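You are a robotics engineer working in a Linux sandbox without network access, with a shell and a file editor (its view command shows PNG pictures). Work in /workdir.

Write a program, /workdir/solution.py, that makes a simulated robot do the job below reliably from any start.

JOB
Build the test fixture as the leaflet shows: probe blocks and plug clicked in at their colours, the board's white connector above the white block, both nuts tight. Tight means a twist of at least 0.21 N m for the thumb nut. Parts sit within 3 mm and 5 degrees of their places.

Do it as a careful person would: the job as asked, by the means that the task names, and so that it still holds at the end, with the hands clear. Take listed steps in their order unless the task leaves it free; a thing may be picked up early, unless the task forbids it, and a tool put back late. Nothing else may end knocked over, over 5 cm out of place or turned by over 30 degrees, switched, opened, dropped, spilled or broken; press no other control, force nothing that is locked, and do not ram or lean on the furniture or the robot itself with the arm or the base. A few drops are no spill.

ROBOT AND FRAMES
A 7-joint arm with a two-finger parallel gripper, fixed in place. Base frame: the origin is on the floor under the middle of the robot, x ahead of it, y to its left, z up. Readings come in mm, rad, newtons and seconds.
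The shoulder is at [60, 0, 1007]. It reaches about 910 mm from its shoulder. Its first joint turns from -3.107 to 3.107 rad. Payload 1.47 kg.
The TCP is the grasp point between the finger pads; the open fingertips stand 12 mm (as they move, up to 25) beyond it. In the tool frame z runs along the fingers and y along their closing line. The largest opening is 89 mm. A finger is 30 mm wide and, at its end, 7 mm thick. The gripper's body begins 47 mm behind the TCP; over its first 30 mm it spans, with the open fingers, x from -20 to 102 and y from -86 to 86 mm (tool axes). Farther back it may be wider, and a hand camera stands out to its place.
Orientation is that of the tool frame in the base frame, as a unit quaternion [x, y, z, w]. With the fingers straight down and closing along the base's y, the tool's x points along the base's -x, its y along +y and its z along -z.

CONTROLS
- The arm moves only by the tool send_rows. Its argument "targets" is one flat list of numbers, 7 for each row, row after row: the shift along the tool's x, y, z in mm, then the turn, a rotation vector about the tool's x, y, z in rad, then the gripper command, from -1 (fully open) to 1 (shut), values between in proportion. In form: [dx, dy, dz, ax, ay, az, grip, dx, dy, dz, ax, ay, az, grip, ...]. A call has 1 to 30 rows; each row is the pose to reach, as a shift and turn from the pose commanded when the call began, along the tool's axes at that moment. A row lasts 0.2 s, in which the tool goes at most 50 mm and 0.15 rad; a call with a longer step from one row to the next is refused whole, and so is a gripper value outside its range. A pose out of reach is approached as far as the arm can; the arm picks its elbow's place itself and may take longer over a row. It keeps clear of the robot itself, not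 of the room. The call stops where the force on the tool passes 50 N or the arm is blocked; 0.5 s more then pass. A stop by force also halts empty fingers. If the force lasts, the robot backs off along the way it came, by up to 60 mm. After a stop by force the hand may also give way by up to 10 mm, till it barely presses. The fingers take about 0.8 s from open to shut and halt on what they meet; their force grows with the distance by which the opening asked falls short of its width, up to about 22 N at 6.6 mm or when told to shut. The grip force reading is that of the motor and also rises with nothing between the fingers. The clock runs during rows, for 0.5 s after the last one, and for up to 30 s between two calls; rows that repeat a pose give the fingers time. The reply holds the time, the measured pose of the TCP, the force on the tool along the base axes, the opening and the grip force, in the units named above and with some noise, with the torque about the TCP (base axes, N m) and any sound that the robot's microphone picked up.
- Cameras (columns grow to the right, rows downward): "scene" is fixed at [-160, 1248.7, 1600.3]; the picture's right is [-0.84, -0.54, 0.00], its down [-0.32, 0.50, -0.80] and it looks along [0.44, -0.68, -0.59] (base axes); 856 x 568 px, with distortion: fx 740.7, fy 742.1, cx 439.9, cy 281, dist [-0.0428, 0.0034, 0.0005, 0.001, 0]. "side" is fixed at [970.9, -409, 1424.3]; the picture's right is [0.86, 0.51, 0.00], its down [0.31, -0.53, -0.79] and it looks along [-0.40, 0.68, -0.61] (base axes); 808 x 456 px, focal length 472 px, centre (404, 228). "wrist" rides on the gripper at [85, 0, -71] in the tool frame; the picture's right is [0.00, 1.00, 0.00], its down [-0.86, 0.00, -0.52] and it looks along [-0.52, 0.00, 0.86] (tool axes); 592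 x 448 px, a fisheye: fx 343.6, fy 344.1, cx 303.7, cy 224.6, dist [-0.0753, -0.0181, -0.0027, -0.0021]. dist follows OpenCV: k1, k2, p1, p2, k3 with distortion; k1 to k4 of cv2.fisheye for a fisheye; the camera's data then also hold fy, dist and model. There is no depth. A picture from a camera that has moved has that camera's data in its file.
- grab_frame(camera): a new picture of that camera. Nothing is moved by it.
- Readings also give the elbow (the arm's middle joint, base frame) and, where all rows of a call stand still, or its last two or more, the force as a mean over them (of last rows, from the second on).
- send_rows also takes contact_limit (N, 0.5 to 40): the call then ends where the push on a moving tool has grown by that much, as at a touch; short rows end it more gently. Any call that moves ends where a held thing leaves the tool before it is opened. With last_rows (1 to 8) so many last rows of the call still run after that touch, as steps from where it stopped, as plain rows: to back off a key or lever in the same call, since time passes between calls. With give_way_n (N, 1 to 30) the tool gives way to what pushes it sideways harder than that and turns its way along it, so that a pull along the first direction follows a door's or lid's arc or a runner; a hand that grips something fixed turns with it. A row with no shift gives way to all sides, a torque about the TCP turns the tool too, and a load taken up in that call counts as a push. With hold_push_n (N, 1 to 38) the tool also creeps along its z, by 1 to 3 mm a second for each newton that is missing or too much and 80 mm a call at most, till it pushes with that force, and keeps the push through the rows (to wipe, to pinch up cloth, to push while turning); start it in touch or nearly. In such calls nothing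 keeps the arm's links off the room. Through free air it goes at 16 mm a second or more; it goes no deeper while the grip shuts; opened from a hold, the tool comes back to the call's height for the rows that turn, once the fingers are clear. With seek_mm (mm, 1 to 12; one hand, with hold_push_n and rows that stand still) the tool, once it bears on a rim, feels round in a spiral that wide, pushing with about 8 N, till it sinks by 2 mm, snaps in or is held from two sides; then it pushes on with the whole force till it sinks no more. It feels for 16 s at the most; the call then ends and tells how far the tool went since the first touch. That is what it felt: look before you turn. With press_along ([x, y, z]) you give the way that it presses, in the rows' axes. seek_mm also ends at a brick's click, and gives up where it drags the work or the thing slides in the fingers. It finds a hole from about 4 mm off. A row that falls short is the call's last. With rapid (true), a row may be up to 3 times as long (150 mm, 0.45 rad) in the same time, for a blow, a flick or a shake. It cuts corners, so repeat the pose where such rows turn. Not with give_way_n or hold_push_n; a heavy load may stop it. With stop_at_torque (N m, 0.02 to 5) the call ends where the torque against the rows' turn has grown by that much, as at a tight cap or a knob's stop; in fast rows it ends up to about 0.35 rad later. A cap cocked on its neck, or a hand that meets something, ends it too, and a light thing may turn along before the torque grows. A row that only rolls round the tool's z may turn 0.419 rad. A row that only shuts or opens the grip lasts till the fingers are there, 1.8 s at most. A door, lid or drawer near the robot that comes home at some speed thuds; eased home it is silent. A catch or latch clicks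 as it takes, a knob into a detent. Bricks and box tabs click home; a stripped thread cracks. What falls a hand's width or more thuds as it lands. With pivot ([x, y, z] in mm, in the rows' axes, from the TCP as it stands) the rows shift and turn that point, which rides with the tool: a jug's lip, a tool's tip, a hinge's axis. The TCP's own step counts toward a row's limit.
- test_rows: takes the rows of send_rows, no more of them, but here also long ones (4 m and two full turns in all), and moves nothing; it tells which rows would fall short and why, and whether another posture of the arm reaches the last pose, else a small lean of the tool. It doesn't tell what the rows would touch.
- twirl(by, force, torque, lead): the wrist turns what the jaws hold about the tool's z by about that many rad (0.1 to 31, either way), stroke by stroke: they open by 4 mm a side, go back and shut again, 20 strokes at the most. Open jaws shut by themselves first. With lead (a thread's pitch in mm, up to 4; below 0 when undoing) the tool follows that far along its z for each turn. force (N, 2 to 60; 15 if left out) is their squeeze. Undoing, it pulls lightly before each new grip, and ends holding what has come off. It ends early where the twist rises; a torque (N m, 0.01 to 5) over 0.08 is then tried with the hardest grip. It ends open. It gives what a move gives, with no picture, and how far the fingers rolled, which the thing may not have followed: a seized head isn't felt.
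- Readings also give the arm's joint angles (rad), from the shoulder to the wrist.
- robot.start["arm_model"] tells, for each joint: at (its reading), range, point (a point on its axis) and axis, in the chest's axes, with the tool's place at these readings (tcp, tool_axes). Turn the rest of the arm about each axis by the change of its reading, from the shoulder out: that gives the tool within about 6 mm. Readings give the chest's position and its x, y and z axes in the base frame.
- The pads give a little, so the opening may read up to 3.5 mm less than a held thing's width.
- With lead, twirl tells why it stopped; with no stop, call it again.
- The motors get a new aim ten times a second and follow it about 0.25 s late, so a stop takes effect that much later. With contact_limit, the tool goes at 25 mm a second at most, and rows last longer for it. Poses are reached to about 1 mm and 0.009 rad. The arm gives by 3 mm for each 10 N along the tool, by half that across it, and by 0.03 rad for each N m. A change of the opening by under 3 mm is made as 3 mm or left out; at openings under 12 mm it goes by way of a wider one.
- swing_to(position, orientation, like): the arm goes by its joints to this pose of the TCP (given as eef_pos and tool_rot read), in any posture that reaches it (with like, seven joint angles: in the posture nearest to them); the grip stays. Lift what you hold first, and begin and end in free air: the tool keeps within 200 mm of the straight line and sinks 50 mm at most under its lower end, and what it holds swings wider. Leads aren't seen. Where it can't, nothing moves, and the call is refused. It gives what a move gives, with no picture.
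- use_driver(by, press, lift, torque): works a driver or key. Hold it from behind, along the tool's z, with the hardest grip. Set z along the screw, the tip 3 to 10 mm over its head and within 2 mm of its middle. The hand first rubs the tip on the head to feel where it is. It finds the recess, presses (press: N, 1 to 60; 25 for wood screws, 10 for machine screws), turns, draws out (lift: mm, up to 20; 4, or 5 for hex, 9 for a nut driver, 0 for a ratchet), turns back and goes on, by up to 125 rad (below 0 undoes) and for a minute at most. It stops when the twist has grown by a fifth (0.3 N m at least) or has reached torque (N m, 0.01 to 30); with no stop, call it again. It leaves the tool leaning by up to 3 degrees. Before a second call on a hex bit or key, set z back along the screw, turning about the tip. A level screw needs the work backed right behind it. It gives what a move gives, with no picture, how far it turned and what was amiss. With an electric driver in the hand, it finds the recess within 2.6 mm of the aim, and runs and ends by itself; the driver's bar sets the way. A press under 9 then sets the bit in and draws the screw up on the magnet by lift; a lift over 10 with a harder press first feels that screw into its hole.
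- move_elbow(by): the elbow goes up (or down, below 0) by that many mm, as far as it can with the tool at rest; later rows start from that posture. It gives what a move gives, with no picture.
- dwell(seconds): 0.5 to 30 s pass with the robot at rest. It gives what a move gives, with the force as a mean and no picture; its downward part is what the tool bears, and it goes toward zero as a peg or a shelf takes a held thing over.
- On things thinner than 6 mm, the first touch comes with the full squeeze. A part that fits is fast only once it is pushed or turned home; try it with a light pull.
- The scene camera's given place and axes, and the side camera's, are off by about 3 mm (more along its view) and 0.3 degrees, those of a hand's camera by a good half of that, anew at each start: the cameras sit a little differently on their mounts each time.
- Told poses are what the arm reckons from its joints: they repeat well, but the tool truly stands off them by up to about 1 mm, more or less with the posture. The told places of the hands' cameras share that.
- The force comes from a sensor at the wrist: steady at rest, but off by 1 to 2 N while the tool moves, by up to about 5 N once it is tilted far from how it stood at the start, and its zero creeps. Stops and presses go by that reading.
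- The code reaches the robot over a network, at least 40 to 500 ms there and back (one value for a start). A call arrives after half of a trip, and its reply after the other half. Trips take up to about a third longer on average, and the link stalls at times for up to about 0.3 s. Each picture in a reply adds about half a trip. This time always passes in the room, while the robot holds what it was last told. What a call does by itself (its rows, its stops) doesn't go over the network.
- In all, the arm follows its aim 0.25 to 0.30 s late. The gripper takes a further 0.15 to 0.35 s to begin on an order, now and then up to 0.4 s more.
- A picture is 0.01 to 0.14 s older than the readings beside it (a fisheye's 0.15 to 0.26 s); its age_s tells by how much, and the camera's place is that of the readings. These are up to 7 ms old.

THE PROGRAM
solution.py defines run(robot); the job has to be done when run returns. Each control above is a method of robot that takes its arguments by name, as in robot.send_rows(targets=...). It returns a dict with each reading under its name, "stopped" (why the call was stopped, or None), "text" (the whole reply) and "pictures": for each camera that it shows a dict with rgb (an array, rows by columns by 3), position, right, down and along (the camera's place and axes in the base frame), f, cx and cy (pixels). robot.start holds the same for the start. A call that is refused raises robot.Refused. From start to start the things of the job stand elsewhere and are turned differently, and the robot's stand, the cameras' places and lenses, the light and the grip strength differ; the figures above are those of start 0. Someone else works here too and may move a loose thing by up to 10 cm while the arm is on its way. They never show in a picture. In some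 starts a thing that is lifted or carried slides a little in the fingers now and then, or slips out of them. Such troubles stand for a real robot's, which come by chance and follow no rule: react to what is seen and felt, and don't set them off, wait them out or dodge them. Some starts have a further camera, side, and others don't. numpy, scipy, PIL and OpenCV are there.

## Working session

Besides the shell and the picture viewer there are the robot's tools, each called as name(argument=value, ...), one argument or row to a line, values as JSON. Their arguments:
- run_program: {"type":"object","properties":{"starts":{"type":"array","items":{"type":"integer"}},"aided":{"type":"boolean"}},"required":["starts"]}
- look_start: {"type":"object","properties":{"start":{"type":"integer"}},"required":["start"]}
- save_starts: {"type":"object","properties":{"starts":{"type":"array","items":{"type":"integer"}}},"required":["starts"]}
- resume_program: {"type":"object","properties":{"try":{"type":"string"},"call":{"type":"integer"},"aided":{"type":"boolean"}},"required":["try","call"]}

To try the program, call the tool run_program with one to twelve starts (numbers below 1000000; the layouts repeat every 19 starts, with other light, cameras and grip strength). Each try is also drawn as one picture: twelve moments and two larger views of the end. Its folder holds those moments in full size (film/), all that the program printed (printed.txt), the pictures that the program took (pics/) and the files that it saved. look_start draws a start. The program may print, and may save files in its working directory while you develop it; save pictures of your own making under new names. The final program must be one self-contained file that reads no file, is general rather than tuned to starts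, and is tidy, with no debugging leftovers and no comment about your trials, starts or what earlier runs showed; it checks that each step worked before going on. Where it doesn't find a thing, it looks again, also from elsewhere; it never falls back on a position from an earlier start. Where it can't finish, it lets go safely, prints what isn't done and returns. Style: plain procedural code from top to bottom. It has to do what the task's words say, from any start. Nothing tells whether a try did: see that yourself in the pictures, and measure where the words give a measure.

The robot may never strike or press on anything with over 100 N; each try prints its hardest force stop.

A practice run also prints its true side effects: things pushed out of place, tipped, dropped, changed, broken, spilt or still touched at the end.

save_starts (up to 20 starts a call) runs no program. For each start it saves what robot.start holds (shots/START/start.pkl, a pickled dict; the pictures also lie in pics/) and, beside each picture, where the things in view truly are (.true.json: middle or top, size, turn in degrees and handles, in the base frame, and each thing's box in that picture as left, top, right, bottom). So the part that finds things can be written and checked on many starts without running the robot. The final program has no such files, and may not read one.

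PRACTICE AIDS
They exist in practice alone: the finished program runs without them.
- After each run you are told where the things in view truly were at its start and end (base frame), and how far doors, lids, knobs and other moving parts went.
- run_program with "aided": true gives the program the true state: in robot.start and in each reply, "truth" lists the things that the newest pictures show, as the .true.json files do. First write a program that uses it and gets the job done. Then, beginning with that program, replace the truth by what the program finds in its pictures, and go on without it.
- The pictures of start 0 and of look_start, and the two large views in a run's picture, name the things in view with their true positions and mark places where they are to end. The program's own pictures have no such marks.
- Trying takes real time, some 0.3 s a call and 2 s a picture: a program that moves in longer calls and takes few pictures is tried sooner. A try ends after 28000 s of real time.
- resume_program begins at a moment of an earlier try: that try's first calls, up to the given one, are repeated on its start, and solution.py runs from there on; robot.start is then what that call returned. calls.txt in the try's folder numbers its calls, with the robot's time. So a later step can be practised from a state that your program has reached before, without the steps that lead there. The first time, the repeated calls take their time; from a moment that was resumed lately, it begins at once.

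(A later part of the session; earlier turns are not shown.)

```bash
cd /workdir; cat src/f_room.py src/g_grasp.py
```

```text
# ---------------------------------------------------------------- obstacles, as maps of heights

def flat_map(height):
    return np.full((2 * MAP_CELLS + 1, 2 * MAP_CELLS + 1), height, np.float32)


def cells_of(points):
    return (points[..., :2] - S.shoulder[:2]) / CELL + MAP_CELLS


def stamp(heights, solids, at):
    """Raises the map to the tops of these solids."""
    for solid in solids:
        if not solid.hole:
            points = carry(at, solid.points)
            mask = np.zeros(heights.shape, np.uint8)
            cv2.fillConvexPoly(mask, cv2.convexHull(np.int32(16 * cells_of(points))), 1, shift=4)
            inside = cv2.dilate(mask, np.ones((3, 3), np.uint8)) > 0
            heights[inside] = np.maximum(heights[inside], points[:, 2].max())


def heights_over(heights, points):
    """By how much each point is over what the map holds."""
    column, row = np.clip(np.round(cells_of(points)).astype(int), 0, 2 * MAP_CELLS).T
    return points[:, 2] - heights[row, column]


def clearance(heights, points):
    return heights_over(heights, points).min()


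@lru_cache(None)
def hand_points(inner, outer):
    """Points all over the gripper, with its fingers at both of two openings, in the tool's frame."""
    points = []
    for solid in fingers(inner) + fingers(outer) + PALM + HAND_BODY:
        low, high = solid.points.min(0), solid.points.max(0)
        spacing = 4 if high[2] > -20 else 8
        grid = np.stack(np.meshgrid(*[np.linspace(a, b, int((b - a) / spacing) + 2) for a, b in zip(low, high)]), -1)
        points.append(grid[((grid == low) | (grid == high)).any(-1)])
    return np.vstack(points)


def find_leaflet(views):
    """The pose of the middle of the leaflet's lower edge, or None."""
    grid = flat_grid(S.shoulder, MAP_CELLS * CELL, CELL)
    white, mat = (from_above(views, paint, grid, TABLE) for paint in ("white", "mat"))
    spots = np.array([around(angle, out, TABLE) for angle in np.arange(-2, 2, 0.012) for out in range(400, 950, 6)])
    along = np.linspace(-200, 200, 11)
    probes = ((white, along + 7j), (white, along + 40j), (mat, along - 7j),
              (mat, np.array([-220 + 5j, 220 + 5j])), (white, np.array([-202 + 8j, 202 + 8j])))
    best, found = 3.2, None
    for turn in np.arange(-0.7, 0.7, 0.025):
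        yaws = bearing(spots.T) + turn - np.pi / 2
        answer = 0
        for plan, offsets in probes:
            shifts = np.exp(1j * yaws)[:, None] * offsets
            answer = answer + sample(plan, cells_of(spots[:, None, :2] + np.dstack([shifts.real, shifts.imag]))).mean(1)
        if answer.max() > best:
            best, found = answer.max(), pose(spots[answer.argmax()], yaws[answer.argmax()] * UP)
    return found


def map_room():
    """S.solid holds what is known to stand on the bench, S.wide what travel has to pass over."""
    S.solid, S.wide = flat_map(TABLE), flat_map(TABLE + CLUTTER)
    if S.leaflet is not None:
        slabs = [box((440, 210 - 7.5 * k), 0, 13 * (k + 1), at=(0, 102 + 3.75 * k)) for k in range(20)]
        for heights in (S.solid, S.wide):
            stamp(heights, slabs, S.leaflet)
    stamp(S.solid, [rod(190, 0, 400)], pose((*S.shoulder[:2], TABLE)))
    if S.base is not None:
        stamp(S.wide, [box((280, 100), 0, POST_TOP + 3), box((290, 164), 0, 45)], S.base)
        stamp(S.solid, [*SHAPES["base"].solids, box((130, 39), 0, 11), box((43, 19), 0, 11, at=PLUG_AT)], S.base)
        for name, place in S.placed:
            stamp(S.solid, SHAPES[name].solids + EXTRAS.get(name, ()), S.base @ place)


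def map_clutter(views, name, part):
    """How high things may stand round a part: as high as no view shows the mat behind them."""
    middle = np.round(cells_of(part[:3, 3])).astype(int).clip(100, 2 * MAP_CELLS - 100)
    grid = flat_grid(S.shoulder[:2] + (middle - MAP_CELLS) * CELL, 100 * CELL, CELL)
    levels = np.arange(3, CLUTTER, 6.0)
    free = np.zeros((len(levels), *grid.shape[:2]), bool)
    for view in views:
        own = covered(view, SHAPES[name].solids + EXTRAS.get(name, ()), part, 3)
        empty = np.maximum(cv2.blur(paint_of(view, "mat"), (3, 3)), own)
        _, labels, sizes, _ = cv2.connectedComponentsWithStats(np.uint8(paint_of(view, "white") > 0.5))
        long = np.hypot(sizes[:, 2], sizes[:, 3]) > 100
        holder = cv2.dilate(np.float32(long[labels] & (labels > 0)), np.ones((5, 5)))
        for k, level in enumerate(levels):
            pixels = project(view, np.dstack([grid, np.full(grid.shape[:2], TABLE + level)]))
            free[k] |= sample(np.maximum(empty, holder * (level > HOLDER_HEIGHT)) * view.open, pixels) > 0.4
    heights = flat_map(TABLE + CLUTTER)
    if S.base is not None:
        heights[on_base(flat_grid(S.shoulder, MAP_CELLS * CELL, CELL))] = TABLE
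    window = heights[middle[1] - 100:middle[1] + 101, middle[0] - 100:middle[0] + 101]
    window[:] = np.minimum(window, TABLE + np.where(free, 0, levels[:, None, None] + 3).max(0))
    return heights


def on_base(places, margin=0):
    local = (places[..., :2] - S.base[:2, 3]) @ S.base[:2, :2]
    return (np.abs(local) < np.array([125, 62]) + margin).all(-1)


# ---------------------------------------------------------------- travel

def arc(begin, end):
    """Poses in polar form from begin to end, a row apart."""
    change = np.abs(end - begin)
    far = np.hypot(change[0] * max(begin[1], end[1]), change[1])
    turned = abs(end[0] - begin[0] + end[5] - begin[5]) + norm(change[3:5])
    turned += change[0] * max(norm(begin[3:5]), norm(end[3:5]))
    count = int(max(1, np.ceil(far / 42), np.ceil(turned / 0.135)))
    return [begin + (end - begin) * k / count for k in range(1, count + 1)]


def way_to(goal):
    """Poses that lead round the robot and over all obstacles to a place straight above goal."""
    begin, end = polar(S.aim), polar(goal)
    if abs(begin[5]) > 2.4 and begin[5] * S.joints[6] > 0:
        begin[5] -= 2 * np.pi * np.sign(begin[5])
    body = hand_points(int(S.width), int(max(S.width, FULL_OPENING * (1 - S.grip) / 2)))
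    if S.held:
        body = np.vstack([body, carry(S.held.pose, SHAPES[S.held.name].points)])
    for inner in (np.inf, 560, 440):
        corners = [begin, *[np.r_[p[0], min(p[1], inner), p[2:]] for p in (begin, end) if p[1] > inner], end]
        path = np.array([begin] + [p for a, b in zip(corners, corners[1:]) for p in arc(a, b)])
        path[1:-1, 2] = min(begin[2], end[2])
        need = path[:, 2] + [max(0, HEADROOM - clearance(S.wide, carry(from_polar(*p), body))) for p in path]
        apart = np.abs(np.subtract.outer(*[np.arange(len(path))] * 2))
        path[:, 2] = (need - 24 * np.maximum(apart - 1, 0)).max(1)
        aims = [from_polar(*p) for p in path]
        if all(posture(aim) is not None for aim in aims[::-4]):
            return aims
    raise Trouble("no free way was found")


def travel(goal):
    """Goes to a pose in free air and comes to rest there."""
    raise_elbow()
    for _ in range(3):
        aims = way_to(goal)
        if aims[0][2, 3] > S.aim[2, 3] + 1:
            move(aims[0])
        stopped = follow(aims[1:] + aims[-1:])
        if not stopped:
            if aims[-1][2, 3] > goal[2, 3] + 0.1:
                ease(goal)
            return
        if "force" in stopped:
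            break
        raise_elbow()
    raise Trouble(f"the arm stopped on its way: {stopped}")


def in_reach(goal):
    """Whether the open hand can be at goal, clear of everything."""
    return clearance(S.wide, carry(goal, hand_points(89, 89))) > 10 and posture(goal) is not None


# ---------------------------------------------------------------- looking

def snap():
    """A picture of the wrist camera, once the arm is at rest."""
    send([S.aim] * 2)
    return view_of(S.robot.grab_frame(camera="wrist")["pictures"]["wrist"])


def camera_over(place, yaw, lean):
    """The tool pose that puts the camera at place."""
    tool = hand_down(0, yaw, lean)
    return nudged(tool, place - carry(tool, MOUNT[:3, 3]))


def views_from(poses, count):
    """Pictures from the first count of these poses that can be reached."""
    views = []
    set_opening(FULL_OPENING, wait=False)
    for goal in poses:
        if len(views) < count and in_reach(goal):
            try:
                travel(goal)
                views.append(snap())
            except Trouble:
                pass
    return views


def look_at(place):
    """Two close views of a place, from different sides."""
    poses, heading, out = [], bearing(place), distance_out(place)
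    for side, back in ((55, 0), (-55, 0), (110, 30), (-110, 30), (0, 90), (110, 120), (-110, 120), (0, 180)):
        stand = np.clip(out, 375, 770) - back
        lens = around(heading + side / stand, stand, TABLE + LOOK_HEIGHT)
        lean = np.clip(-0.35 - np.arctan2(out - stand, LOOK_HEIGHT), -0.7, 0)
        poses.append(camera_over(lens, heading, lean))
    return views_from(poses, 2)


def survey(shift):
    """Looks down on all of the mat that is within reach. shift (rad) moves the viewpoints."""
    S.survey = []
    scene = view_of(S.robot.grab_frame(camera="scene")["pictures"]["scene"])
    mat = np.float32(teal(tints(scene.image)))
    spread = np.array([[x, y, 0] for x in range(-90, 91, 30) for y in range(-90, 91, 30)])
    poses = []
    for out, lean, angles in ((420, -0.45, range(-105, 106, 30)), (650, -0.55, range(100, -101, -20))):
        for angle in np.radians(angles) + shift:
            if sample(mat, project(scene, around(angle, out - 30, TABLE) + spread)[None]).mean() > 0.1:
                poses.append(camera_over(around(angle, out, TABLE + SURVEY_HEIGHT), angle, lean))
    S.survey = views_from(poses, len(poses))


def measure_base(guess, far_views=()):
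    """Fits the base's pose to views all round it. Tells whether the fit is good, and keeps it if so.

    With views from farther off, the wrist camera's seat on the hand is fitted too."""
    known, S.base, middle = S.base, guess, guess[:3, 3]
    map_room()
    poses = [hand_down(middle + height * UP, bearing(middle) + spin, lean) for spin, lean, height in
             ((-2.4, -0.1, 160), (-1.2, -0.3, 190), (0, -0.5, 170), (1.2, 0, 155), (2.4, -0.2, 190),
              (1.8, 0, 230), (0.6, 0, 230), (-0.6, 0, 230), (-1.8, 0, 230))]
    views, score = views_from(poses, 5), 0
    if len(views) > 2:
        base, score = fit(SHAPES["base"], guess, [*views, *far_views], (10, 10, 0.03, 2e-4, 2e-4, 0.1),
                          (12, 8, 5, 3, 3, 2, 2, 2), fixture()[1:], mount=bool(far_views))
    S.base = base if score > 0.55 else known
    map_room()
    return score > 0.55


def find_base():
    """Looks for the base all over the bench and measures it. Tells whether it was found."""
    for shift in (0, 0.17, -0.08):
        survey(shift)
        if S.leaflet is None:
            S.leaflet = find_leaflet(S.survey)
        for at, score in find("base", S.survey, guesses("base", S.survey, S.shoulder, 950, TABLE, [STANDING]))[:1]:
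            level = pose((*at[:2, 3], TABLE + BASE_HEIGHT), yaw_of(at) * UP)
            if score > 0.4 and measure_base(level, best_views(S.survey, at[:3, 3], 3)):
                return True
    return False


def fixture():
    """The base and the parts built in so far, each as a shape and its pose."""
    return [(SHAPES[name], S.base @ place) for name, place in [("base", np.eye(4)), *S.placed]]


def apart(name, at):
    """Whether a part at this pose would be something else than what is known to be there."""
    twins = [S.base @ place for other, place in S.placed if other == name]
    return (np.percentile(heights_over(S.solid, carry(at, SHAPES[name].points)), 75) > 3
            and all(norm(gap(at, twin)[0]) > 15 for twin in twins))


def loose_parts(name, views, middle, half, fallen, aslant=False):
    """Parts of this name round middle, with scores.

    Fallen ones may lie on any side. Those aslant may lean on something or lie on the fixture."""
    rests = [STANDING, *(TUMBLES if aslant or fallen and name not in PLATES else LIES).get(name, ())]
    guessed = [(merit, at) for merit, at in guesses(name, views, middle, half, TABLE, rests) if not on_base(at[:3, 3])]
    for floor in TABLE + np.arange(15, 140, 20) if aslant and on_base(middle, half) else ():
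        for merit, at in guesses(name, views, middle, half, floor, rests):
            borne = name in PLATES or abs(clearance(S.solid, carry(at, SHAPES[name].points))) < 20
            if borne and on_base(at[:3, 3], 20):
                guessed.append((merit, at))
    return [(at, score) for at, score in find(name, views, guessed, aslant, fixture() if aslant else ())
            if apart(name, at)]


def look_for(name, lead, fallen, doubt):
    """Looks closely at a place where a part may be. Gives its pose and the views, or None."""
    for _ in range(2):
        views, aside = look_at(lead), []
        if len(views) < 2:
            break
        found = loose_parts(name, views, lead, 190, fallen)
        if fallen:
            found += [(at, score - 0.06) for at, score in loose_parts(name, views, lead, 190, True, True)]
        for at, score in sorted(found, key=lambda hit: -hit[1]):
            sure = (0.5 if looks(name, at) is LYING_PIN else SURE.get(name, 0.6)) - doubt
            if norm((at[:3, 3] - lead)[:2]) > 45:
                aside += [at[:3, 3]] if score > min(sure, 0.5) else []
            elif score > sure:
                return refit(name, right_way_up(name, at, views) if fallen else at, views), views
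        if not aside:
            break
        lead = aside[0]
    return None


def locate(name, fallen):
    """The pose of a loose part of this name, and the close views that show it."""
    for shift, doubt in ((None, 0), (0.17, 0.06), (-0.08, 0.12)):
        if shift is not None:
            survey(shift)
            fallen = True
        if shift is not None or name not in S.leads:
            found = loose_parts(name, S.survey, S.shoulder, 950, False)[:4]
            if fallen:
                found += [(S.base, 0.5), *loose_parts(name, S.survey, S.shoulder, 950, True)[:3]]
            found.sort(key=lambda hit: -hit[1])
            S.leads[name] = [at[:3, 3] for k, (at, score) in enumerate(found) if score > 0.45
                             and all(norm(gap(at, other)[0]) > 20 for other, _ in found[:k])]
        while S.leads[name]:
            found = look_for(name, S.leads[name].pop(0), fallen, doubt)
            if found:
                return found
    raise Stuck(f"no {name} was found")


def free_spot():
    """The place of the mat, within easy reach, that has most room round it."""
    survey(0)
    grid = flat_grid(S.shoulder, MAP_CELLS * CELL, CELL)
    bare = (from_above(S.survey, "mat", grid, TABLE) > 0.4) & (S.wide <= TABLE + CLUTTER)
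    room = cv2.distanceTransform(cv2.medianBlur(np.uint8(bare), 3), cv2.DIST_L2, 5) * CELL
    merit = np.minimum(room, 170) - np.maximum(np.abs(norm(grid - S.shoulder[:2]) - 560) - 60, 0)
    return np.r_[grid[np.unravel_index(merit.argmax(), merit.shape)], TABLE]


def base_has_moved(view):
    """Whether a picture shows the base at another place than where it was measured."""
    others = fixture()[1:] + [(SHAPES[S.held.name], S.tool @ S.held.pose)]
    _, unmoved = fit(SHAPES["base"], S.base, [view], (0.5, 0.5, 0.03, 2e-4, 2e-4, 0.003), (3, 2), others)
    if unmoved > 0.6:
        return False
    found = find("base", [view], guesses("base", [view], S.base[:3, 3], 150, TABLE, [STANDING]))
    return any(score > max(unmoved + 0.2, 0.45) and norm(gap(at, S.base)[0][:2]) > 4 for at, score in found)

# ---------------------------------------------------------------- choosing a grasp

@lru_cache(None)
def grasps_of(name):
    """Ways to hold a part, the firmest first: a cost, the tool's pose in the part's frame, the width."""
    grasps = []
    leans = np.radians([*np.arange(-90, 31, 7.5), *([] if name in PLATES else [-135, -120, -105, 90, 105, 120])])
    for turn, width, half, low, high, extra in GRIPS[name]:
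        face = np.stack(np.meshgrid(np.linspace(-half, half, int(half) + 1), [0],
                                    np.linspace(low, high, int(high - low) + 2)), -1).reshape(-1, 3)
        offsets = np.arange(-90, 91, 10) if half > 50 else np.arange(-12, 13, 4)
        depths = np.arange(high - 20, high + 6, 1.5)
        for lean, offset, depth in product(leans, offsets, depths):
            tool = hand_down((offset, 0, depth), 0, lean) @ pose((0, 0, -fingertip(width)))
            on_pad = carry(inverse(tool), face)
            inside = np.minimum(15 - np.abs(on_pad[:, 0]), fingertip(width) - on_pad[:, 2])
            touch = (inside > 0.5) & (on_pad[:, 2] > fingertip(width) - 22)
            on_board = name == "board" and half < 50 and depth - 15 * abs(np.sin(lean)) < low - 2
            if touch.any() and inside[touch].max() > 2.5 and not on_board:
                span = norm(np.ptp(face[touch], axis=0))
                cost = (extra + 2 * abs(lean) + 12 / inside[touch].max() + 6 / (span + 1)
                        + abs(on_pad[touch, 0].mean()) / 10 + (face[touch, 0].mean() / (span + 5)) ** 2
                        + abs(offset) / 60 + abs(depth - high + 12) / 40)
                grasps.append((cost, pose(turn=turn * UP) @ tool, width))
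    return sorted(grasps, key=lambda grasp: grasp[0])


def turns_about(name):
    """The turns about its own axis that leave a part as it is."""
    count = 24 if name in ROUND else 1 if name == "board" else 2
    return [pose(turn=2 * np.pi * k / count * UP) for k in range(count)]


def arm_cost(tool, rise):
    """How awkward it is for the arm to be at this pose and to rise from it."""
    joints = posture(tool)
    if joints is None or posture(raised(tool, rise)) is None:
        return np.inf
    return 0.05 * abs(joints[6]) + 0.5 * (abs(joints[6]) > 2.75) + 0.5 * abs(joints[2])


def cheapest(options, rise):
    """Of (cost, tool pose, opening), the one that costs least with the arm's trouble added."""
    best = (np.inf, None, None)
    bounds = [cost + 0.05 * abs(polar(tool)[5]) for cost, tool, _ in options]
    for k in np.argsort(bounds)[:8]:
        cost, tool, opening = options[k]
        if bounds[k] < best[0]:
            best = min(best, (cost + arm_cost(tool, rise), tool, opening), key=lambda option: option[0])
    return best


def possible(tool):
    return tool[2, 2] < -0.3 and distance_out(carry(tool, (0, 0, -WRIST_BACK))) < WRIST_REACH


def ways_to_take(name, part, grasp, width, clutter, avoid):
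    """The tool poses that have this grasp on a part, each with a cost and an opening."""
    either_end = name not in TELLTALES and name not in PLATES and abs(part[2, 2]) < 0.5
    ends = [part, part @ pose(turn=(np.pi, 0, 0))] if either_end else [part]
    ways = []
    for tool in filter(possible, [end @ turn @ grasp for end in ends for turn in turns_about(name)]):
        cost = 2 * (1 + tool[2, 2]) + 2 * any(norm(gap(tool, other)[1]) < 0.4 for other in avoid)
        for spare, extra in ((16, 0), (8, 0.4)):
            points = carry(tool, hand_points(width, width + spare))
            if clearance(S.solid, points) > 0.9:
                snag = max(0, 0.5 - clearance(clutter, points))
                ways.append((cost + extra + min(snag, 1) + snag / 2, tool, width + spare))
                if not snag:
                    break
    return ways


def ways_to_set(goals, grasp, width, heights):
    """The tool poses that hold a part at one of the goals with this grasp and have room to let go."""
    return [(0, tool, width + RELEASE) for tool in filter(possible, [goal @ grasp for goal in goals])
            if clearance(heights, carry(tool, hand_points(width, width + RELEASE))) > 1.2]


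def choose_grasp(name, part, clutter, goals, heights, avoid, best):
    """How to take a part from among clutter and set it down at one of the goals among heights.

    None where no way costs less than best. Grasps near the tool poses in avoid have failed and cost more."""
    plan = None
    for cost, grasp, width in grasps_of(name):
        if cost > best:
            break
        sets = ways_to_set(goals, grasp, width, heights)
        takes = ways_to_take(name, part, grasp, width, clutter, avoid) if sets else []
        takes = [way for way in takes if cost + way[0] < best]
        take_cost, take, opening = cheapest(takes, 70)
        set_cost, tool, _ = cheapest(sets, 125) if cost + take_cost < best else (np.inf, None, None)
        if cost + take_cost + set_cost < best:
            best = cost + take_cost + set_cost
            plan = SimpleNamespace(take=take, opening=opening, width=width, held=inverse(grasp),
                                   goal=tool @ inverse(grasp), cost=best)
    return plan


def resting(name, at):
    """The pose at, raised or lowered till the part rests on the table."""
    return raised(at, TABLE - carry(at, SHAPES[name].points)[:, 2].min())


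def plan_move(name, part, clutter, goal, avoid, stages):
    """How to take a part to goal, or None, and the stage. Where that is awkward, it first goes to a free spot.

    There it is set upright (stage 1) or laid down so that this can be done next (stage 2)."""
    plan = choose_grasp(name, part, clutter, [goal @ turn for turn in turns_about(name)], S.solid, avoid, 14)
    best, stage = plan.cost if plan else 20, 0
    if stages and best > 7:
        spot = free_spot()
        heights = np.maximum(S.solid, map_clutter(best_views(S.survey, spot, 6), name, pose(spot)))
        upright = [pose(spot, yaw * UP) for yaw in np.arange(24) * np.pi / 12]
        lying = [pose(spot, (bearing(spot) + np.pi + yaw) * UP) @ pose(turn=ON_END) @ pose(turn=k * np.pi / 2 * UP)
                 for yaw in (0, -1, 1, -2, 2) for k in range(4) if name not in PLATES]
        for k, (goals, extra) in enumerate([(upright, 2.5), (lying, 5.5)][:stages], 1):
            goals = [resting(name, at) for at in goals]
            detour = choose_grasp(name, part, clutter, goals, heights, avoid, best - extra)
            if detour:
                plan, best, stage = detour, detour.cost + extra, k
    return plan, stage
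```

```bash
cd /workdir; cat src/h_build.py; cat tmp/mk.py; cat tmp/sab.py; cat runs/025_start129/printed.txt
```

```text
# ---------------------------------------------------------------- taking a part

def holding(part):
    """The tool's pose that puts the held part at this pose."""
    return part @ inverse(S.held.pose)


def take(name, part, views, plan):
    """Has a last look at a part from just above, grips it and lifts it."""
    hover = raised(plan.take, CLUTTER)
    travel(hover)
    settle(hover)
    view = snap()
    if fit(looks(name, part), part, [view], (2, 2, 1, 0.02, 0.02, 0.03), (5, 3, 2), fixture())[1] < 0.25:
        raise Trouble(f"the {name} is no longer where it was")
    tool = refit(name, part, views + [view]) @ inverse(part) @ plan.take
    set_opening(plan.opening)
    if feel(tool, 7, step=5) > 2.5:
        raise Trouble(f"the fingers met something on the way to the {name}")
    set_opening(0)
    if abs(S.width - plan.width + 0.5) > 3.5:
        set_opening(plan.opening)
        raise Trouble(f"the {name} was not gripped as planned")
    held = plan.held.copy()
    held[[0, 2], 3] = (inverse(S.tool) @ tool @ plan.held)[[0, 2], 3]
    S.held = SimpleNamespace(name=name, width=S.width, pose=held, taken_at=S.tool)
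    S.leads[name].pop(0)
    move(raised(S.aim, 30), step=10)


def look_in_hand():
    """Corrects the held part's pose where it has slid in the fingers. Gives the picture."""
    view, shape = snap(), SHAPES[S.held.name]
    tool, others = tool_of(view), fixture()
    part, closing = tool @ S.held.pose, tool[:3, 1]
    axes = pose(turn=np.arctan2(-closing[0], closing[1]) * UP)
    _, unmoved = fit(shape, part, [view], (0.7, 0.2, 0.7, 0.005, 0.01, 0.005), (5, 3, 2, 2), others, axes)
    starts, spread = [(2, 0), (5, 0), (10, 0)], (0.5, 0.2, 5, 0.005, 0.01, 0.005)
    if S.held.name in PLATES:  # of a small part, one picture only tells how far it has sunk
        starts, spread = starts + [(3, 0.2), (3, -0.2)], (5, 0.2, 5, 0.01, 0.15, 0.005)
    fits = [fit(shape, nudged(part, -drop * UP, pitch * closing), [view], spread, (20, 14, 8, 5, 3, 2, 2), others, axes)
            for drop, pitch in starts]
    slid, score = max(fits, key=lambda found: found[1])
    if score > max(unmoved + 0.15, 0.45) and (S.held.name in PLATES or slid[2, 3] < part[2, 3] - 1.5):
        S.held.pose = inverse(tool) @ slid
    return view


def let_go():
    """Opens the fingers a little, lifts them clear and opens them wide."""
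    S.held = None
    set_opening(min(S.width + RELEASE, FULL_OPENING))
    move(raised(S.aim, 20), step=10)
    move(raised(S.aim, max(20, 8 - clearance(S.wide, carry(S.aim, hand_points(0, 89))))))
    set_opening(FULL_OPENING)


def set_down(tool):
    """Sets the held part down at a free place of the bench, where it rests with the tool at about this pose."""
    part = tool @ S.held.pose
    sag = max(0, TABLE - carry(part, SHAPES[S.held.name].points)[:, 2].min())
    travel(raised(tool, 30 + sag))
    feel(raised(tool, -4), 4)
    S.leads[S.held.name].insert(0, part[:3, 3])
    let_go()


def draw_out(name, part, clutter):
    """Puts the shut fingertips lightly on a part that is hemmed in, and draws it toward more room."""
    body = carry(part, SHAPES[name].solids[0].points)
    top = np.r_[body[:, :2].mean(0), body[:, 2].max()]
    heights = np.maximum(S.solid, clutter)
    room = np.minimum(cv2.distanceTransform(np.uint8(heights < body[:, 2].min() + 12), cv2.DIST_L2, 5) * CELL, 60)
    ways = [45 * np.array([np.cos(angle), np.sin(angle), 0]) for angle in np.arange(16) * np.pi / 8]
    ways.sort(key=lambda way: max(abs(distance_out(top + way) - 540) - 80, 0) / 2
              - sample(room, cells_of(top + np.outer((0.3, 0.6, 1), way))[None]).mean())
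    spins = (0, 0.6, -0.6, 1.2, -1.2, 1.8, -1.8, 2.4, -2.4)
    for way, lean, spin in product(ways[:5], (0, -0.25, -0.5, -0.75), spins):
        tool = hand_down(top, bearing(top) + spin, lean) @ pose((15 * (lean < 0), 0, -fingertip(0)))
        path = [nudged(tool, share * way) for share in np.linspace(0, 1, 10)]
        if all(clearance(S.solid, carry(raised(at, -4), hand_points(0, 0))) > 0 for at in path) and all(
                arm_cost(at, 70) < np.inf for at in path[::9]):
            set_opening(0)
            travel(raised(tool, CLUTTER))
            feel(raised(tool, -12), 3, step=4)
            down = [float(v) for v in -UP @ S.aim[:3, :3]]
            send(line_to(nudged(S.aim, way), 3), hold_push_n=5, press_along=down)
            S.leads[name].insert(0, top + way)
            return move(raised(S.aim, CLUTTER), step=10)


# ---------------------------------------------------------------- fitting a part in

def above(goal):
    """How far the held part is above goal."""
    return (S.tool @ S.held.pose)[2, 3] - goal[2, 3]


def click_in(goal):
    """Pushes a block or the plug into its socket. Tells whether it clicked home."""
    S.heard = ""
    feel(holding(raised(goal, -6)), 4, step=2)
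    if above(goal) > 2.5 and "snap" not in S.heard:
        press(25, seek_mm=4)
    for force in (25, 32):
        if above(goal) < 5 and "snap" not in S.heard:
            press(force, rows=8)
            press(1, rows=6)
    return "snap" in S.heard and above(goal) < 5


def slide_on(name, goal, entry):
    """Lowers a part past the rim that is entry above goal, feeling for the hole where it catches.

    Tells whether it got down to goal."""
    near = min(entry / 2, 5)
    feel(holding(raised(goal, max(entry - 8, -2))), 3, step=2)
    for _ in range(3):
        if above(goal) < entry - 5:
            for _ in range(2):
                if above(goal) > 1.5:
                    feel(raised(S.aim, -2 - above(goal)), 6, step=4)
        height = above(goal)
        if height < (2 if name in PLATES else near):
            return True
        press(8, seek_mm=4)
        if above(goal) > height - 1.5:
            break
    return above(goal) < near


def insert(name, goal):
    """Brings the held part to goal."""
    foot = SHAPES[name].points[:, 2].min()
    over = raised(goal, S.base[2, 3] + POST_TOP + HEADROOM + 4 - goal[2, 3] - foot)
    for _ in range(2):
        travel(holding(over))
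        if base_has_moved(look_in_hand()):
            raise Trouble("the base has been moved")
        if norm(gap(S.aim, holding(over))[0]) > 1:
            move(holding(over))
        ease(holding(raised(goal, ENTRY[name] + 7)))
        settle(holding(raised(goal, ENTRY[name] + 7)), 0.3)
        home = click_in(goal) if name in CLICKS else slide_on(name, goal, ENTRY[name])
        if home and norm(gap(S.tool, holding(goal))[0][:2]) < 6:
            return
        move(raised(S.aim, ENTRY[name] + 12 - above(goal)), step=8)
    raise Trouble(f"the {name} did not go in")


def round_nut(nut):
    """The tool's pose with the fingers round a nut, as nearly upright as the arm can have it."""
    for lean in np.arange(0, 0.3, 0.02):
        tool = hand_down(carry(nut, (0, 0, 3)), bearing(nut[:3, 3]), -lean) @ pose((0, 0, 6 - fingertip(30)))
        if posture(raised(tool, 50)) is not None:
            return tool
    raise Stuck("a post is out of reach")


def tighten(goal):
    """Screws down a nut that stands on its post's thread till it is tight."""
    tool = round_nut(raised(goal, THREAD))
    set_opening(46, wait=False)
    travel(raised(tool, 30))
    settle(raised(tool, 30), 0.3)
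    feel(tool, 6, step=5)
    rolled, tight = 0, False
    while not tight and rolled < 90:
        reply = S.robot.twirl(by=31, force=15, torque=NUT_TORQUE, lead=NUT_PITCH)
        tight, rolled = "torque asked" in (note(reply) or ""), rolled + max(reply["fingers rolled"], 10)
        S.aim = S.tool
        set_opening(S.width, wait=False)
    let_go()
    if not (tight and seen_in_place("nut", goal)):
        raise Trouble("a nut did not run down to a tight seat")


def shown_at(name, goal, views):
    """Whether the views show a part at goal."""
    if not views:
        return False
    at, score = fit(SHAPES[name], goal, views, (1, 1, 2, 0.02, 0.02, 0.02), (8, 5, 3, 2, 2), fixture())
    shift, tilt = norm(gap(goal, at)[0]), norm(at[2, :2])
    return score > (0.2 if name == "pin" else 0.4) and shift < 2.5 and tilt < (0.02 if name in PLATES else 0.07)


def seen_in_place(name, goal):
    """Whether a part that has just been let go of is at goal. Where one picture leaves doubt, it takes more."""
    view = snap()
    return shown_at(name, goal, [view]) or shown_at(name, goal, [view, *look_at(goal[:3, 3])])


# ---------------------------------------------------------------- the job

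def fetch(name, goal, avoid):
    """Finds a part and takes it so that it can go to goal. Gives goal, turned as suits the grasp."""
    stages = 2
    while True:
        part, views = locate(name, fallen=bool(avoid))
        clutter = map_clutter(views + best_views(S.survey, part[:3, 3], 3), name, part)
        plan, stage = plan_move(name, part, clutter, goal, avoid, stages)
        if not plan and stages == 2:
            draw_out(name, part, clutter)
        avoid.append(plan.take if plan else S.aim)
        if not plan:
            raise Trouble(f"the {name} could not be gripped where it lay")
        S.leads[name].insert(0, part[:3, 3])
        take(name, part, views, plan)
        if not stage:
            return plan.goal
        set_down(holding(plan.goal))
        stages = stage - 1


def attempt(tries, step, *args):
    """Runs a step, and runs it again where it fails."""
    for _ in range(tries - 1):
        try:
            return step(*args)
        except Trouble as trouble:
            print(f"{trouble}; trying again")
    return step(*args)


def bring(name, place, avoid):
    """Takes a part to this place in the fixture and lets go of it. avoid gathers the tool poses tried on it."""
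    if S.held:
        set_down(S.held.taken_at)
        if not measure_base(S.base):
            find_base()
    elif avoid and name not in CLICKS and shown_at(name, S.base @ place, look_at((S.base @ place)[:3, 3])):
        return
    goal = fetch(name, S.base @ place, avoid)
    insert(name, goal)
    attempt(2, let_go)
    if name not in CLICKS and not seen_in_place(name, goal):
        S.leads[name].insert(0, goal[:3, 3])
        raise Trouble(f"the {name} is not in its place")


def build_in(name, place):
    """One step of the leaflet."""
    attempt(9, bring, name, raised(place, THREAD) if name == "nut" else place, [])
    if name == "nut":
        attempt(3, tighten, S.base @ place)
    S.placed.append((name, place))
    map_room()


def withdraw():
    """Puts down what the hand still holds and takes the open hand clear of everything."""
    try:
        if S.held:
            attempt(2, set_down, S.held.taken_at)
        heading = bearing(S.aim[:3, 3])
        attempt(2, travel, hand_down(around(heading, 420, TABLE + LOOK_HEIGHT), heading))
        set_opening(FULL_OPENING)
    except (Trouble, S.robot.Refused) as trouble:
        print(f"The hand could not be withdrawn: {trouble}.")


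def run(robot):
    wake(robot)
    S.mount_error, S.mat_tint = np.eye(4), np.array([4.6, -MAT_REDNESS, -0.05])
    S.base, S.leaflet, S.placed, S.leads = None, None, [], {}
    map_room()
    try:
        raise_elbow()
        if not find_base():
            raise Stuck("the fixture's base was not found")
        for name, place in STEPS:
            build_in(name, pose(place))
        print("The fixture is built and both nuts are tight.")
    except (Trouble, Stuck, robot.Refused) as trouble:
        print(f"Stopped: {trouble}. Not done:", ", ".join(name for name, _ in STEPS[len(S.placed):]))
    withdraw()
import sys; sys.path.insert(0,'/workdir/tmp')
from harness import source
s=source()
if 'final' not in sys.argv: s+=open('/workdir/tmp/tail.py').read()
for f in sys.argv[1:]:
    if f.endswith('.py'): s+=open(f).read()
open('/workdir/solution.py','w').write(s); compile(s,'solution.py','exec'); print(len(s.splitlines()),'lines')


# ======== dev: deliberate drops
_rng=np.random.default_rng(); _DROP={}; _send=send; _take=take
def take(name,*a):
    _DROP.pop('at',None)
    k=len(S.placed)
    if 'set' not in _DROP: _DROP['set']=set(range(int(_rng.integers(3)),16,3)); log('drop set',_DROP['set'])
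    r=_take(name,*a)
    if k in _DROP['set']: _DROP['set'].remove(k); _DROP['at']=_rng.uniform(0.1,1) if _rng.random()<0.65 else 1.0
    return r
def send(aims,**o):
    if S.held and 'at' in _DROP and len(aims)>3 and norm(aims[0][:2,3]-aims[-1][:2,3])>20:
        k=int(np.clip(_DROP.pop('at')*len(aims)-2,0,len(aims)-2)); back=inverse(S.aim); aims=aims[:k+4]
        g=float(np.clip(1-2*(S.width+12)/89,-1,1))
        t=[float(v) for i,aim in enumerate(aims) for v in (*(back@aim)[:3,3],*turn_of(back@aim),S.grip if i<k else g)]
        note(S.robot.send_rows(targets=t)); S.aim=S.tool; S.grip=g
        name,S.held=S.held.name,None; S.leads[name].insert(0,np.r_[S.tool[:2,3],TABLE]); log('!! DROPPED',name,S.tool[:3,3],'base',carry(inverse(S.base),S.tool[:3,3]))
        raise Trouble('dropped '+name)
    return _send(aims,**o)
_bi=build_in
def build_in(name,place):
    try: _bi(name,place)
    except (Trouble,Stuck) as t:
        if name not in CLICKS and name!='nut': raise
        log('!! SKIPPED',name,t); print('skipped',name,t); S.placed.append((name,place))
def tighten(goal): pass
the board slipped out of the fingers; trying again
the board did not go in; trying again
the hand was held up: stopped in row 7: the force on the tool changed by as much as was asked; the commanded pose now lies on the row's line, as far along as the tool got; trying again
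the board was not gripped as planned; trying again
the board was not gripped as planned; trying again
the board was not gripped as planned; trying again
the board was not gripped as planned; trying again
the board was not gripped as planned; trying again
Stopped: the hand was held up: stopped in row 7: the force on the tool changed by as much as was asked; the commanded pose now lies on the row's line, as far along as the tool got. Not done: board, black spacer, black spacer, clear plate, nut, nut
```

```bash
cd /workdir; ls runs/025_start129 runs/025_start129/film; ls runs/025_start129/pics | sed -n 1,400p | grep png | tr '\n' ' ' | cut -c1-3000; cat tmp/tail.py; cat tmp/ev.py
```

```text
runs/025_start129:
calls.txt
film
film.png
pics
printed.txt
solution.py

runs/025_start129/film:
00_0s.png
01_55s.png
02_109s.png
03_187s.png
04_296s.png
05_458s.png
06_691s.png
07_860s.png
08_1019s.png
09_1212s.png
10_1403s.png
11_1610s.png
000_scene.png 000_side.png 000_wrist.png 001_scene.png 005_wrist.png 008_wrist.png 012_wrist.png 016_wrist.png 020_wrist.png 025_wrist.png 030_wrist.png 033_wrist.png 037_wrist.png 040_wrist.png 044_wrist.png 048_wrist.png 051_wrist.png 055_wrist.png 059_wrist.png 064_wrist.png 067_wrist.png 075_wrist.png 086_wrist.png 1001_wrist.png 1004_wrist.png 1008_wrist.png 1011_wrist.png 1018_wrist.png 1026_wrist.png 1030_wrist.png 1033_wrist.png 1036_wrist.png 1039_wrist.png 103_wrist.png 1042_wrist.png 1043_scene.png 1046_wrist.png 1049_wrist.png 1052_wrist.png 1055_wrist.png 1058_wrist.png 1062_wrist.png 1065_wrist.png 1068_wrist.png 1071_wrist.png 1074_wrist.png 1077_wrist.png 107_wrist.png 1080_wrist.png 1083_wrist.png 1086_wrist.png 1093_wrist.png 1104_wrist.png 115_wrist.png 125_wrist.png 142_wrist.png 145_wrist.png 153_wrist.png 162_wrist.png 178_wrist.png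 182_wrist.png 189_wrist.png 198_wrist.png 216_wrist.png 220_wrist.png 229_wrist.png 238_wrist.png 254_wrist.png 258_wrist.png 267_wrist.png 275_wrist.png 289_wrist.png 294_wrist.png 297_wrist.png 305_wrist.png 314_wrist.png 328_wrist.png 332_wrist.png 336_wrist.png 346_wrist.png 356_wrist.png 371_wrist.png 374_wrist.png 377_wrist.png 385_wrist.png 394_wrist.png 406_wrist.png 410_wrist.png 413_wrist.png 421_wrist.png 429_wrist.png 442_wrist.png 445_wrist.png 448_wrist.png 455_wrist.png 465_wrist.png 468_wrist.png 471_wrist.png 474_wrist.png 475_scene.png 478_wrist.png 481_wrist.png 484_wrist.png 487_wrist.png 490_wrist.png 494_wrist.png 497_wrist.png 500_wrist.png 503_wrist.png 507_wrist.png 511_wrist.png 514_wrist.png 517_wrist.png 520_wrist.png 524_wrist.png 534_wrist.png 549_wrist.png 571_wrist.png 575_wrist.png 578_wrist.png 581_wrist.png 585_wrist.png 588_wrist.png 591_wrist.png 592_scene.png 595_wrist.png 598_wrist.png 601_wrist.png 604_wrist.png 607_wrist.png 610_wrist.png 613_wrist.png 616_wrist.png 619_wrist.png 622_wrist.png 626_wrist.png 629_wrist.png 637_wrist.png 647_wrist.png 662_wrist.png 665_wrist.png 668_wrist.png 671_wrist.png 674_wrist.png 677_wrist.png 680_wrist.png 683_wrist.png 686_wrist.png 687_scene.png 690_wrist.png 693_wrist.png 696_wrist.png 699_wrist.png 702_wrist.png 706_wrist.png 709_wrist.png 712_wrist.png 715_wrist.png 718_wrist.png 722_wrist.png 725_wrist.png 733_wrist.png 741_wrist.png 744_wrist.png 747_wrist.png 750_wrist.png 753_wrist.png 756_wrist.png 757_scene.png 760_wrist.png 763_wrist.png 766_wrist.png 769_wrist.png 772_wrist.png 776_wrist.png 779_wrist.png 782_wrist.png 785_wrist.png 788_wrist.png 791_wrist.png 794_wrist.png 797_wrist.png 800_wrist.png 809_wrist.png 817_wrist.png 820_wrist.png 823_wrist.png 826_wrist.png 829_wrist.png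 832_wrist.png 833_scene.png 836_wrist.png 839_wrist.png 842_wrist.png 845_wrist.png 848_wrist.png 852_wrist.png 856_wrist.png 859_wrist.png 862_wrist.png 


# ======== dev tail
import sys as _sys, time as _time, pickle as _pk
_sys.path.insert(0,'/workdir/tmp')
from harness import Spy
TN={'base':'fixture base','plug':'orange coding plug','brass spacer':'short brass spacer','carrier':'brown carrier plate','pin':'locating pin','board':'sample board','black spacer':'long black spacer','clear plate':'clear pressure plate','nut':'thumb nut',**{c+' block':c+' probe block' for c in SOCKETS}}
_LOG=[]; _STATE=[]
def log(*a):
    if not _LOG: _LOG.append(open('log.txt','w'))
    print(f"[{S.robot.n} {S.robot.last.get('time_s',0):.0f}s]",*a,file=_LOG[0],flush=True)
def _true(name,at):
    c=[t for t in S.robot.truth or [] if t['name']==TN[name]]
    if not c: return 'no truth'
    t=min(c,key=lambda t:norm(np.array(t['centre'])-at[:3,3]))
    return f"err {at[:3,3]-t['centre']} tilt {np.degrees(np.arccos(np.clip(at[2,2],-1,1))):.0f}/{t['tilt']} dyaw {0 if name in ROUND else (np.degrees(yaw_of(at))-t['yaw']+90)%180-90:.1f}"
def _keep(what,**k):
    _STATE.append(dict(what=what,pic=len(S.robot.meta)-1,call=S.robot.n,base=S.base,placed=list(S.placed),mount=S.mount_error,leaflet=S.leaflet,held=None if not S.held else dict(vars(S.held)),**k)); _pk.dump(_STATE,open('state.pkl','wb'))
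def _wrap(name,after=None,before=None,tag=None):
    f=globals()[name]
    def g(*a,**k):
        old=S.robot.tag
        if tag: S.robot.tag=tag(*a,**k)
        b=before(*a,**k) if before else None
        try: r=f(*a,**k)
        except Trouble as t:
            log('!!',name,t); raise
        finally: S.robot.tag=old
        if after: after(r,b,*a,**k)
        return r
    globals()[name]=g
def _st(): r=S.robot.last; return f"F {np.array(r['force'])} w {S.width} {(r.get('stopped') or '')[:90]} {r.get('heard') or ''}"
def _rel(): return '' if not S.held or S.base is None else f"part {carry(inverse(S.base),(S.tool@S.held.pose)[:3,3])}"
_wrap('survey',lambda r,b,*a:log('survey',len(S.survey)),tag=lambda *a:'survey')
_wrap('measure_base',lambda r,b,*a:r is False and log('!! base bad',S.last_fit[1]) or r and (log(f'base {S.last_fit[1]:.2f}',S.base[:3,3],_true('base',raised(S.base,33)),'leaflet',None if S.leaflet is None else S.leaflet[:2,3]),_keep('base')),tag=lambda *a:'base')
_wrap('locate',lambda r,b,n,fallen:(log('located',n,r[0][:3,3],_true(n,r[0]),'fallen'*fallen),_keep('located',name=n,part=r[0])),tag=lambda n,fallen:'look '+n)
_wrap('choose_grasp',lambda p,b,n,*a:log('plan',None if p is None else f"cost {p.cost:.1f} w {p.width}/{p.opening} tip {carry(inverse(p.held),(0,0,fingertip(p.width)))} lean {np.degrees(np.arccos(np.clip(-p.held[2,2],-1,1))):.0f} spin {polar(p.take)[5]:.1f} t {_time.process_time()-b:.1f}"),lambda *a:_time.process_time())
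_wrap('refit',lambda r,b,n,p,v:len(v)>2 and (log('refit',gap(p,r)[0],_true(n,r),f'hover {fit(looks(n,p),p,v[-1:],(2,2,1,.02,.02,.03),(5,3,2))[1]:.2f}'),_keep('hover',name=n,part=r)))
_wrap('take',lambda r,b,*a:log('taken',_st()),tag=lambda n,*a:'hover '+n)
def _lih(r,b):
    d=inverse(b)@S.held.pose
    log('inhand',_true(S.held.name,S.tool@b),'' if np.allclose(b,S.held.pose) else f'SLID {S.held.pose[:3,3]-b[:3,3]} {np.degrees(turn_of(d))} '+_true(S.held.name,S.tool@S.held.pose)); _keep('inhand',before=b)
_wrap('look_in_hand',_lih,lambda:S.held.pose.copy(),tag=lambda:'held '+S.held.name)
_wrap('feel',lambda r,b,*a,**k:log('  feel',f'left {r:.1f}',_rel(),_st()))
_wrap('press',lambda r,b,*a,**k:log('  press',_rel(),_st()))
_wrap('tighten',lambda r,b,*a:log('tighten',r)); _wrap('round_nut',lambda r,b,*a:log('round nut',r[:3,3],f'lean {np.degrees(np.arccos(min(1,-r[2,2]))):.1f}'))
_note=note
def note(r):
    if 'rolled' in r.get('text',''): log('  twirl',np.array(r['eef_pos']),r['force'],r['ft_torque'],r.get('stopped'),r.get('heard'),{k:v for k,v in r.items() if 'roll' in k})
    if r.get('heard') not in (None,'snap') or (r.get('stopped') and not any(k in r['stopped'] for k in('as much as was asked','it sank','torque asked'))): log('  !! reply',r.get('heard'),r.get('stopped'),r['eef_pos'])
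    return _note(r)
_fit=fit
def fit(*a,**k): S.last_fit=_fit(*a,**k); return S.last_fit
_wrap('seen_in_place',lambda r,b,n,g:(log('seen',f'{S.last_fit[1]:.2f}',*gap(g,S.last_fit[0]),_true(n,g),'' if r else '!! NOT IN PLACE'),_keep('seen',name=n,goal=g)),tag=lambda n,g:'done '+n)
_wrap('look_for',lambda r,b,n,l,f,d:f and _keep('lookfor',name=n,lead=l,found=r and r[0]))
_wrap('base_has_moved',lambda r,b,v:r and log('BASE MOVED')); _wrap('free_spot',lambda r,b:log('free spot',r)); _wrap('look_at',lambda r,b,p:log('look',p[:2].round(),len(r)))
_wrap('plan_move',lambda r,b,*a:r[1] and log('STAGE',r[1])); _wrap('draw_out',lambda r,b,n,p,c:log('!! DRAWN',_st(),S.tool[:3,3])); _wrap('ease'); _wrap('travel'); _wrap('move'); _wrap('insert'); _wrap('set_down',lambda r,b,*a:log('set down'))
_wrap('build_in',lambda r,b,n,p:log('== done',n))
_run=run
def run(robot):
    spy=Spy(robot); S.robot=spy; t0=_time.time()
    try: _run(spy)
    except Exception as e:
        import traceback; log('!! CRASH',traceback.format_exc()); print('CRASH',repr(e),[(t.name,t.lineno) for t in traceback.extract_tb(e.__traceback__)][-3:])
    print('calls',spy.n,'pics',len(spy.meta),'time',spy.last.get('time_s'),'real',round(_time.time()-t0))
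import sys; sys.path.insert(0,'/workdir/tmp')
from harness import *
exec(source()); S.mount_error=np.eye(4); S.width=89
TN={'base':'fixture base','plug':'orange coding plug','brass spacer':'short brass spacer','carrier':'brown carrier plate','pin':'locating pin','board':'sample board','black spacer':'long black spacer','clear plate':'clear pressure plate','nut':'thumb nut',**{c+' block':c+' probe block' for c in SOCKETS}}
def views_of(D):
    for d in D:
        S.width=d['r'].get('width',89); S.tool=pose(d['r']['eef_pos'],Rotation.from_quat(d['r']['tool_rot']).as_rotvec()); d['v']=view_of(d['c'])
    return D
def things(D):
    T=[]
    for d in D:
        for t in d['truth'] or []:
            if not any(t['name']==u['name'] and norm(np.array(t['centre'])-u['centre'])<3 for u in T): T.append(t)
    return T
def err(name,at,T):
    c=[t for t in T if t['name']==TN[name]]
    if not c: return None,np.array([999,0,0]),0,0
    t=min(c,key=lambda t:norm(np.array(t['centre'])-at[:3,3])); e=at[:3,3]-t['centre']+(33*UP if name=='base' else 0)
    per=360 if name in('base','board') else 180
    dy=0 if name in ROUND else (np.degrees(yaw_of(at))-t['yaw']+per/2)%per-per/2
    return t,e,dy,np.degrees(np.arccos(min(1,abs(at[2,2]))))-t['tilt']
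def draw(v,shape,at,others=(),sc=3,pad=25,size=None):
    P,sl,off,w,ag=edges_in(v,shape,at,2,others); uv=project(v,P); al=project(v,carry(at,shape.points))
    lo=np.clip(al.min(0)-pad,0,[560,420]).astype(int); hi=np.clip(al.max(0)+pad,lo+10,v.image.shape[1::-1]).astype(int)
    if size: sc=min(size/(hi-lo))
    im=cv2.resize(v.image[lo[1]:hi[1],lo[0]:hi[0]].clip(0,255).astype(np.uint8),None,fx=sc,fy=sc,interpolation=cv2.INTER_CUBIC)
    for p,a,ww in zip(uv,ag,w):
        col=((255,255,0) if ww>.2 else (120,120,120)) if np.isnan(a) else (0,255,0) if a>.5 else (255,0,255)
        cv2.circle(im,tuple(((p-lo+.5)*sc).astype(int)),1,col,-1)
    if size:
        o=np.zeros((size,size,3),np.uint8); o[:im.shape[0],:im.shape[1]]=im[:size,:size]; return o
    return im
def sheet(ims,cols,f='/workdir/tmp/v.png'):
    ims=list(ims)
    while len(ims)%cols: ims.append(ims[0]*0)
    cv2.imwrite(f,np.vstack([np.hstack(ims[i:i+cols]) for i in range(0,len(ims),cols)])[...,::-1])
def label(im,s): cv2.putText(im,s,(2,12),0,.42,(255,255,0)); return im
RUNS=[f'runs/009_start{k}' for k in(19,20,21,23,28,30)]+[f'runs/011_start{k}' for k in(22,24,26,27,29)]
def load_some(d,idx):
    import json
    meta=pickle.load(open(d+'/meta.pkl','rb'))
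    fs=[f for f in sorted(glob.glob(d+'/pics/*.png'),key=lambda f:int(f.split('/')[-1].split('_')[0])) if not f.split('/')[-1].startswith('000')]
    fs=fs[len(fs)-len(meta):] if len(fs)>len(meta) else fs; out=[]
    for i in (idx if not callable(idx) else [k for k,m in enumerate(meta) if idx(k,m)]):
        c=json.load(open(fs[i][:-3]+'json'))
        for k in('position','right','down','along','dist'):
            if k in c: c[k]=np.array(c[k],float)
        c['rgb']=cv2.imread(fs[i])[...,::-1].copy(); out.append(dict(meta[i],c=c,file=fs[i],i=i))
    return views_of(out)
def restore(st):
    S.base,S.placed,S.mount_error,S.leaflet=st['base'],st['placed'],st['mount'],st['leaflet']
def states(d): return pickle.load(open(d+'/state.pkl','rb'))
```

```bash
cd /workdir; cat tmp/mont.py; python tmp/mont.py tmp/v.png 2 1.3 runs/025_start129/pics/{455,468,471,474}_wrist.png
```

```text
import sys
from PIL import Image, ImageDraw
out=sys.argv[1]; cols=int(sys.argv[2]); sc=float(sys.argv[3]); fs=sys.argv[4:]
ims=[Image.open(f).convert('RGB') for f in fs]
ims=[i.resize((int(i.width*sc),int(i.height*sc)),Image.LANCZOS) for i in ims]
w=max(i.width for i in ims);h=max(i.height for i in ims)
W=Image.new('RGB',(w*cols,h*((len(ims)+cols-1)//cols)))
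for k,i in enumerate(ims):
    ImageDraw.Draw(i).text((3,3),fs[k].split('/')[-1],fill=(255,255,0)); W.paste(i,((k%cols)*w,(k//cols)*h))
W.save(out)
```

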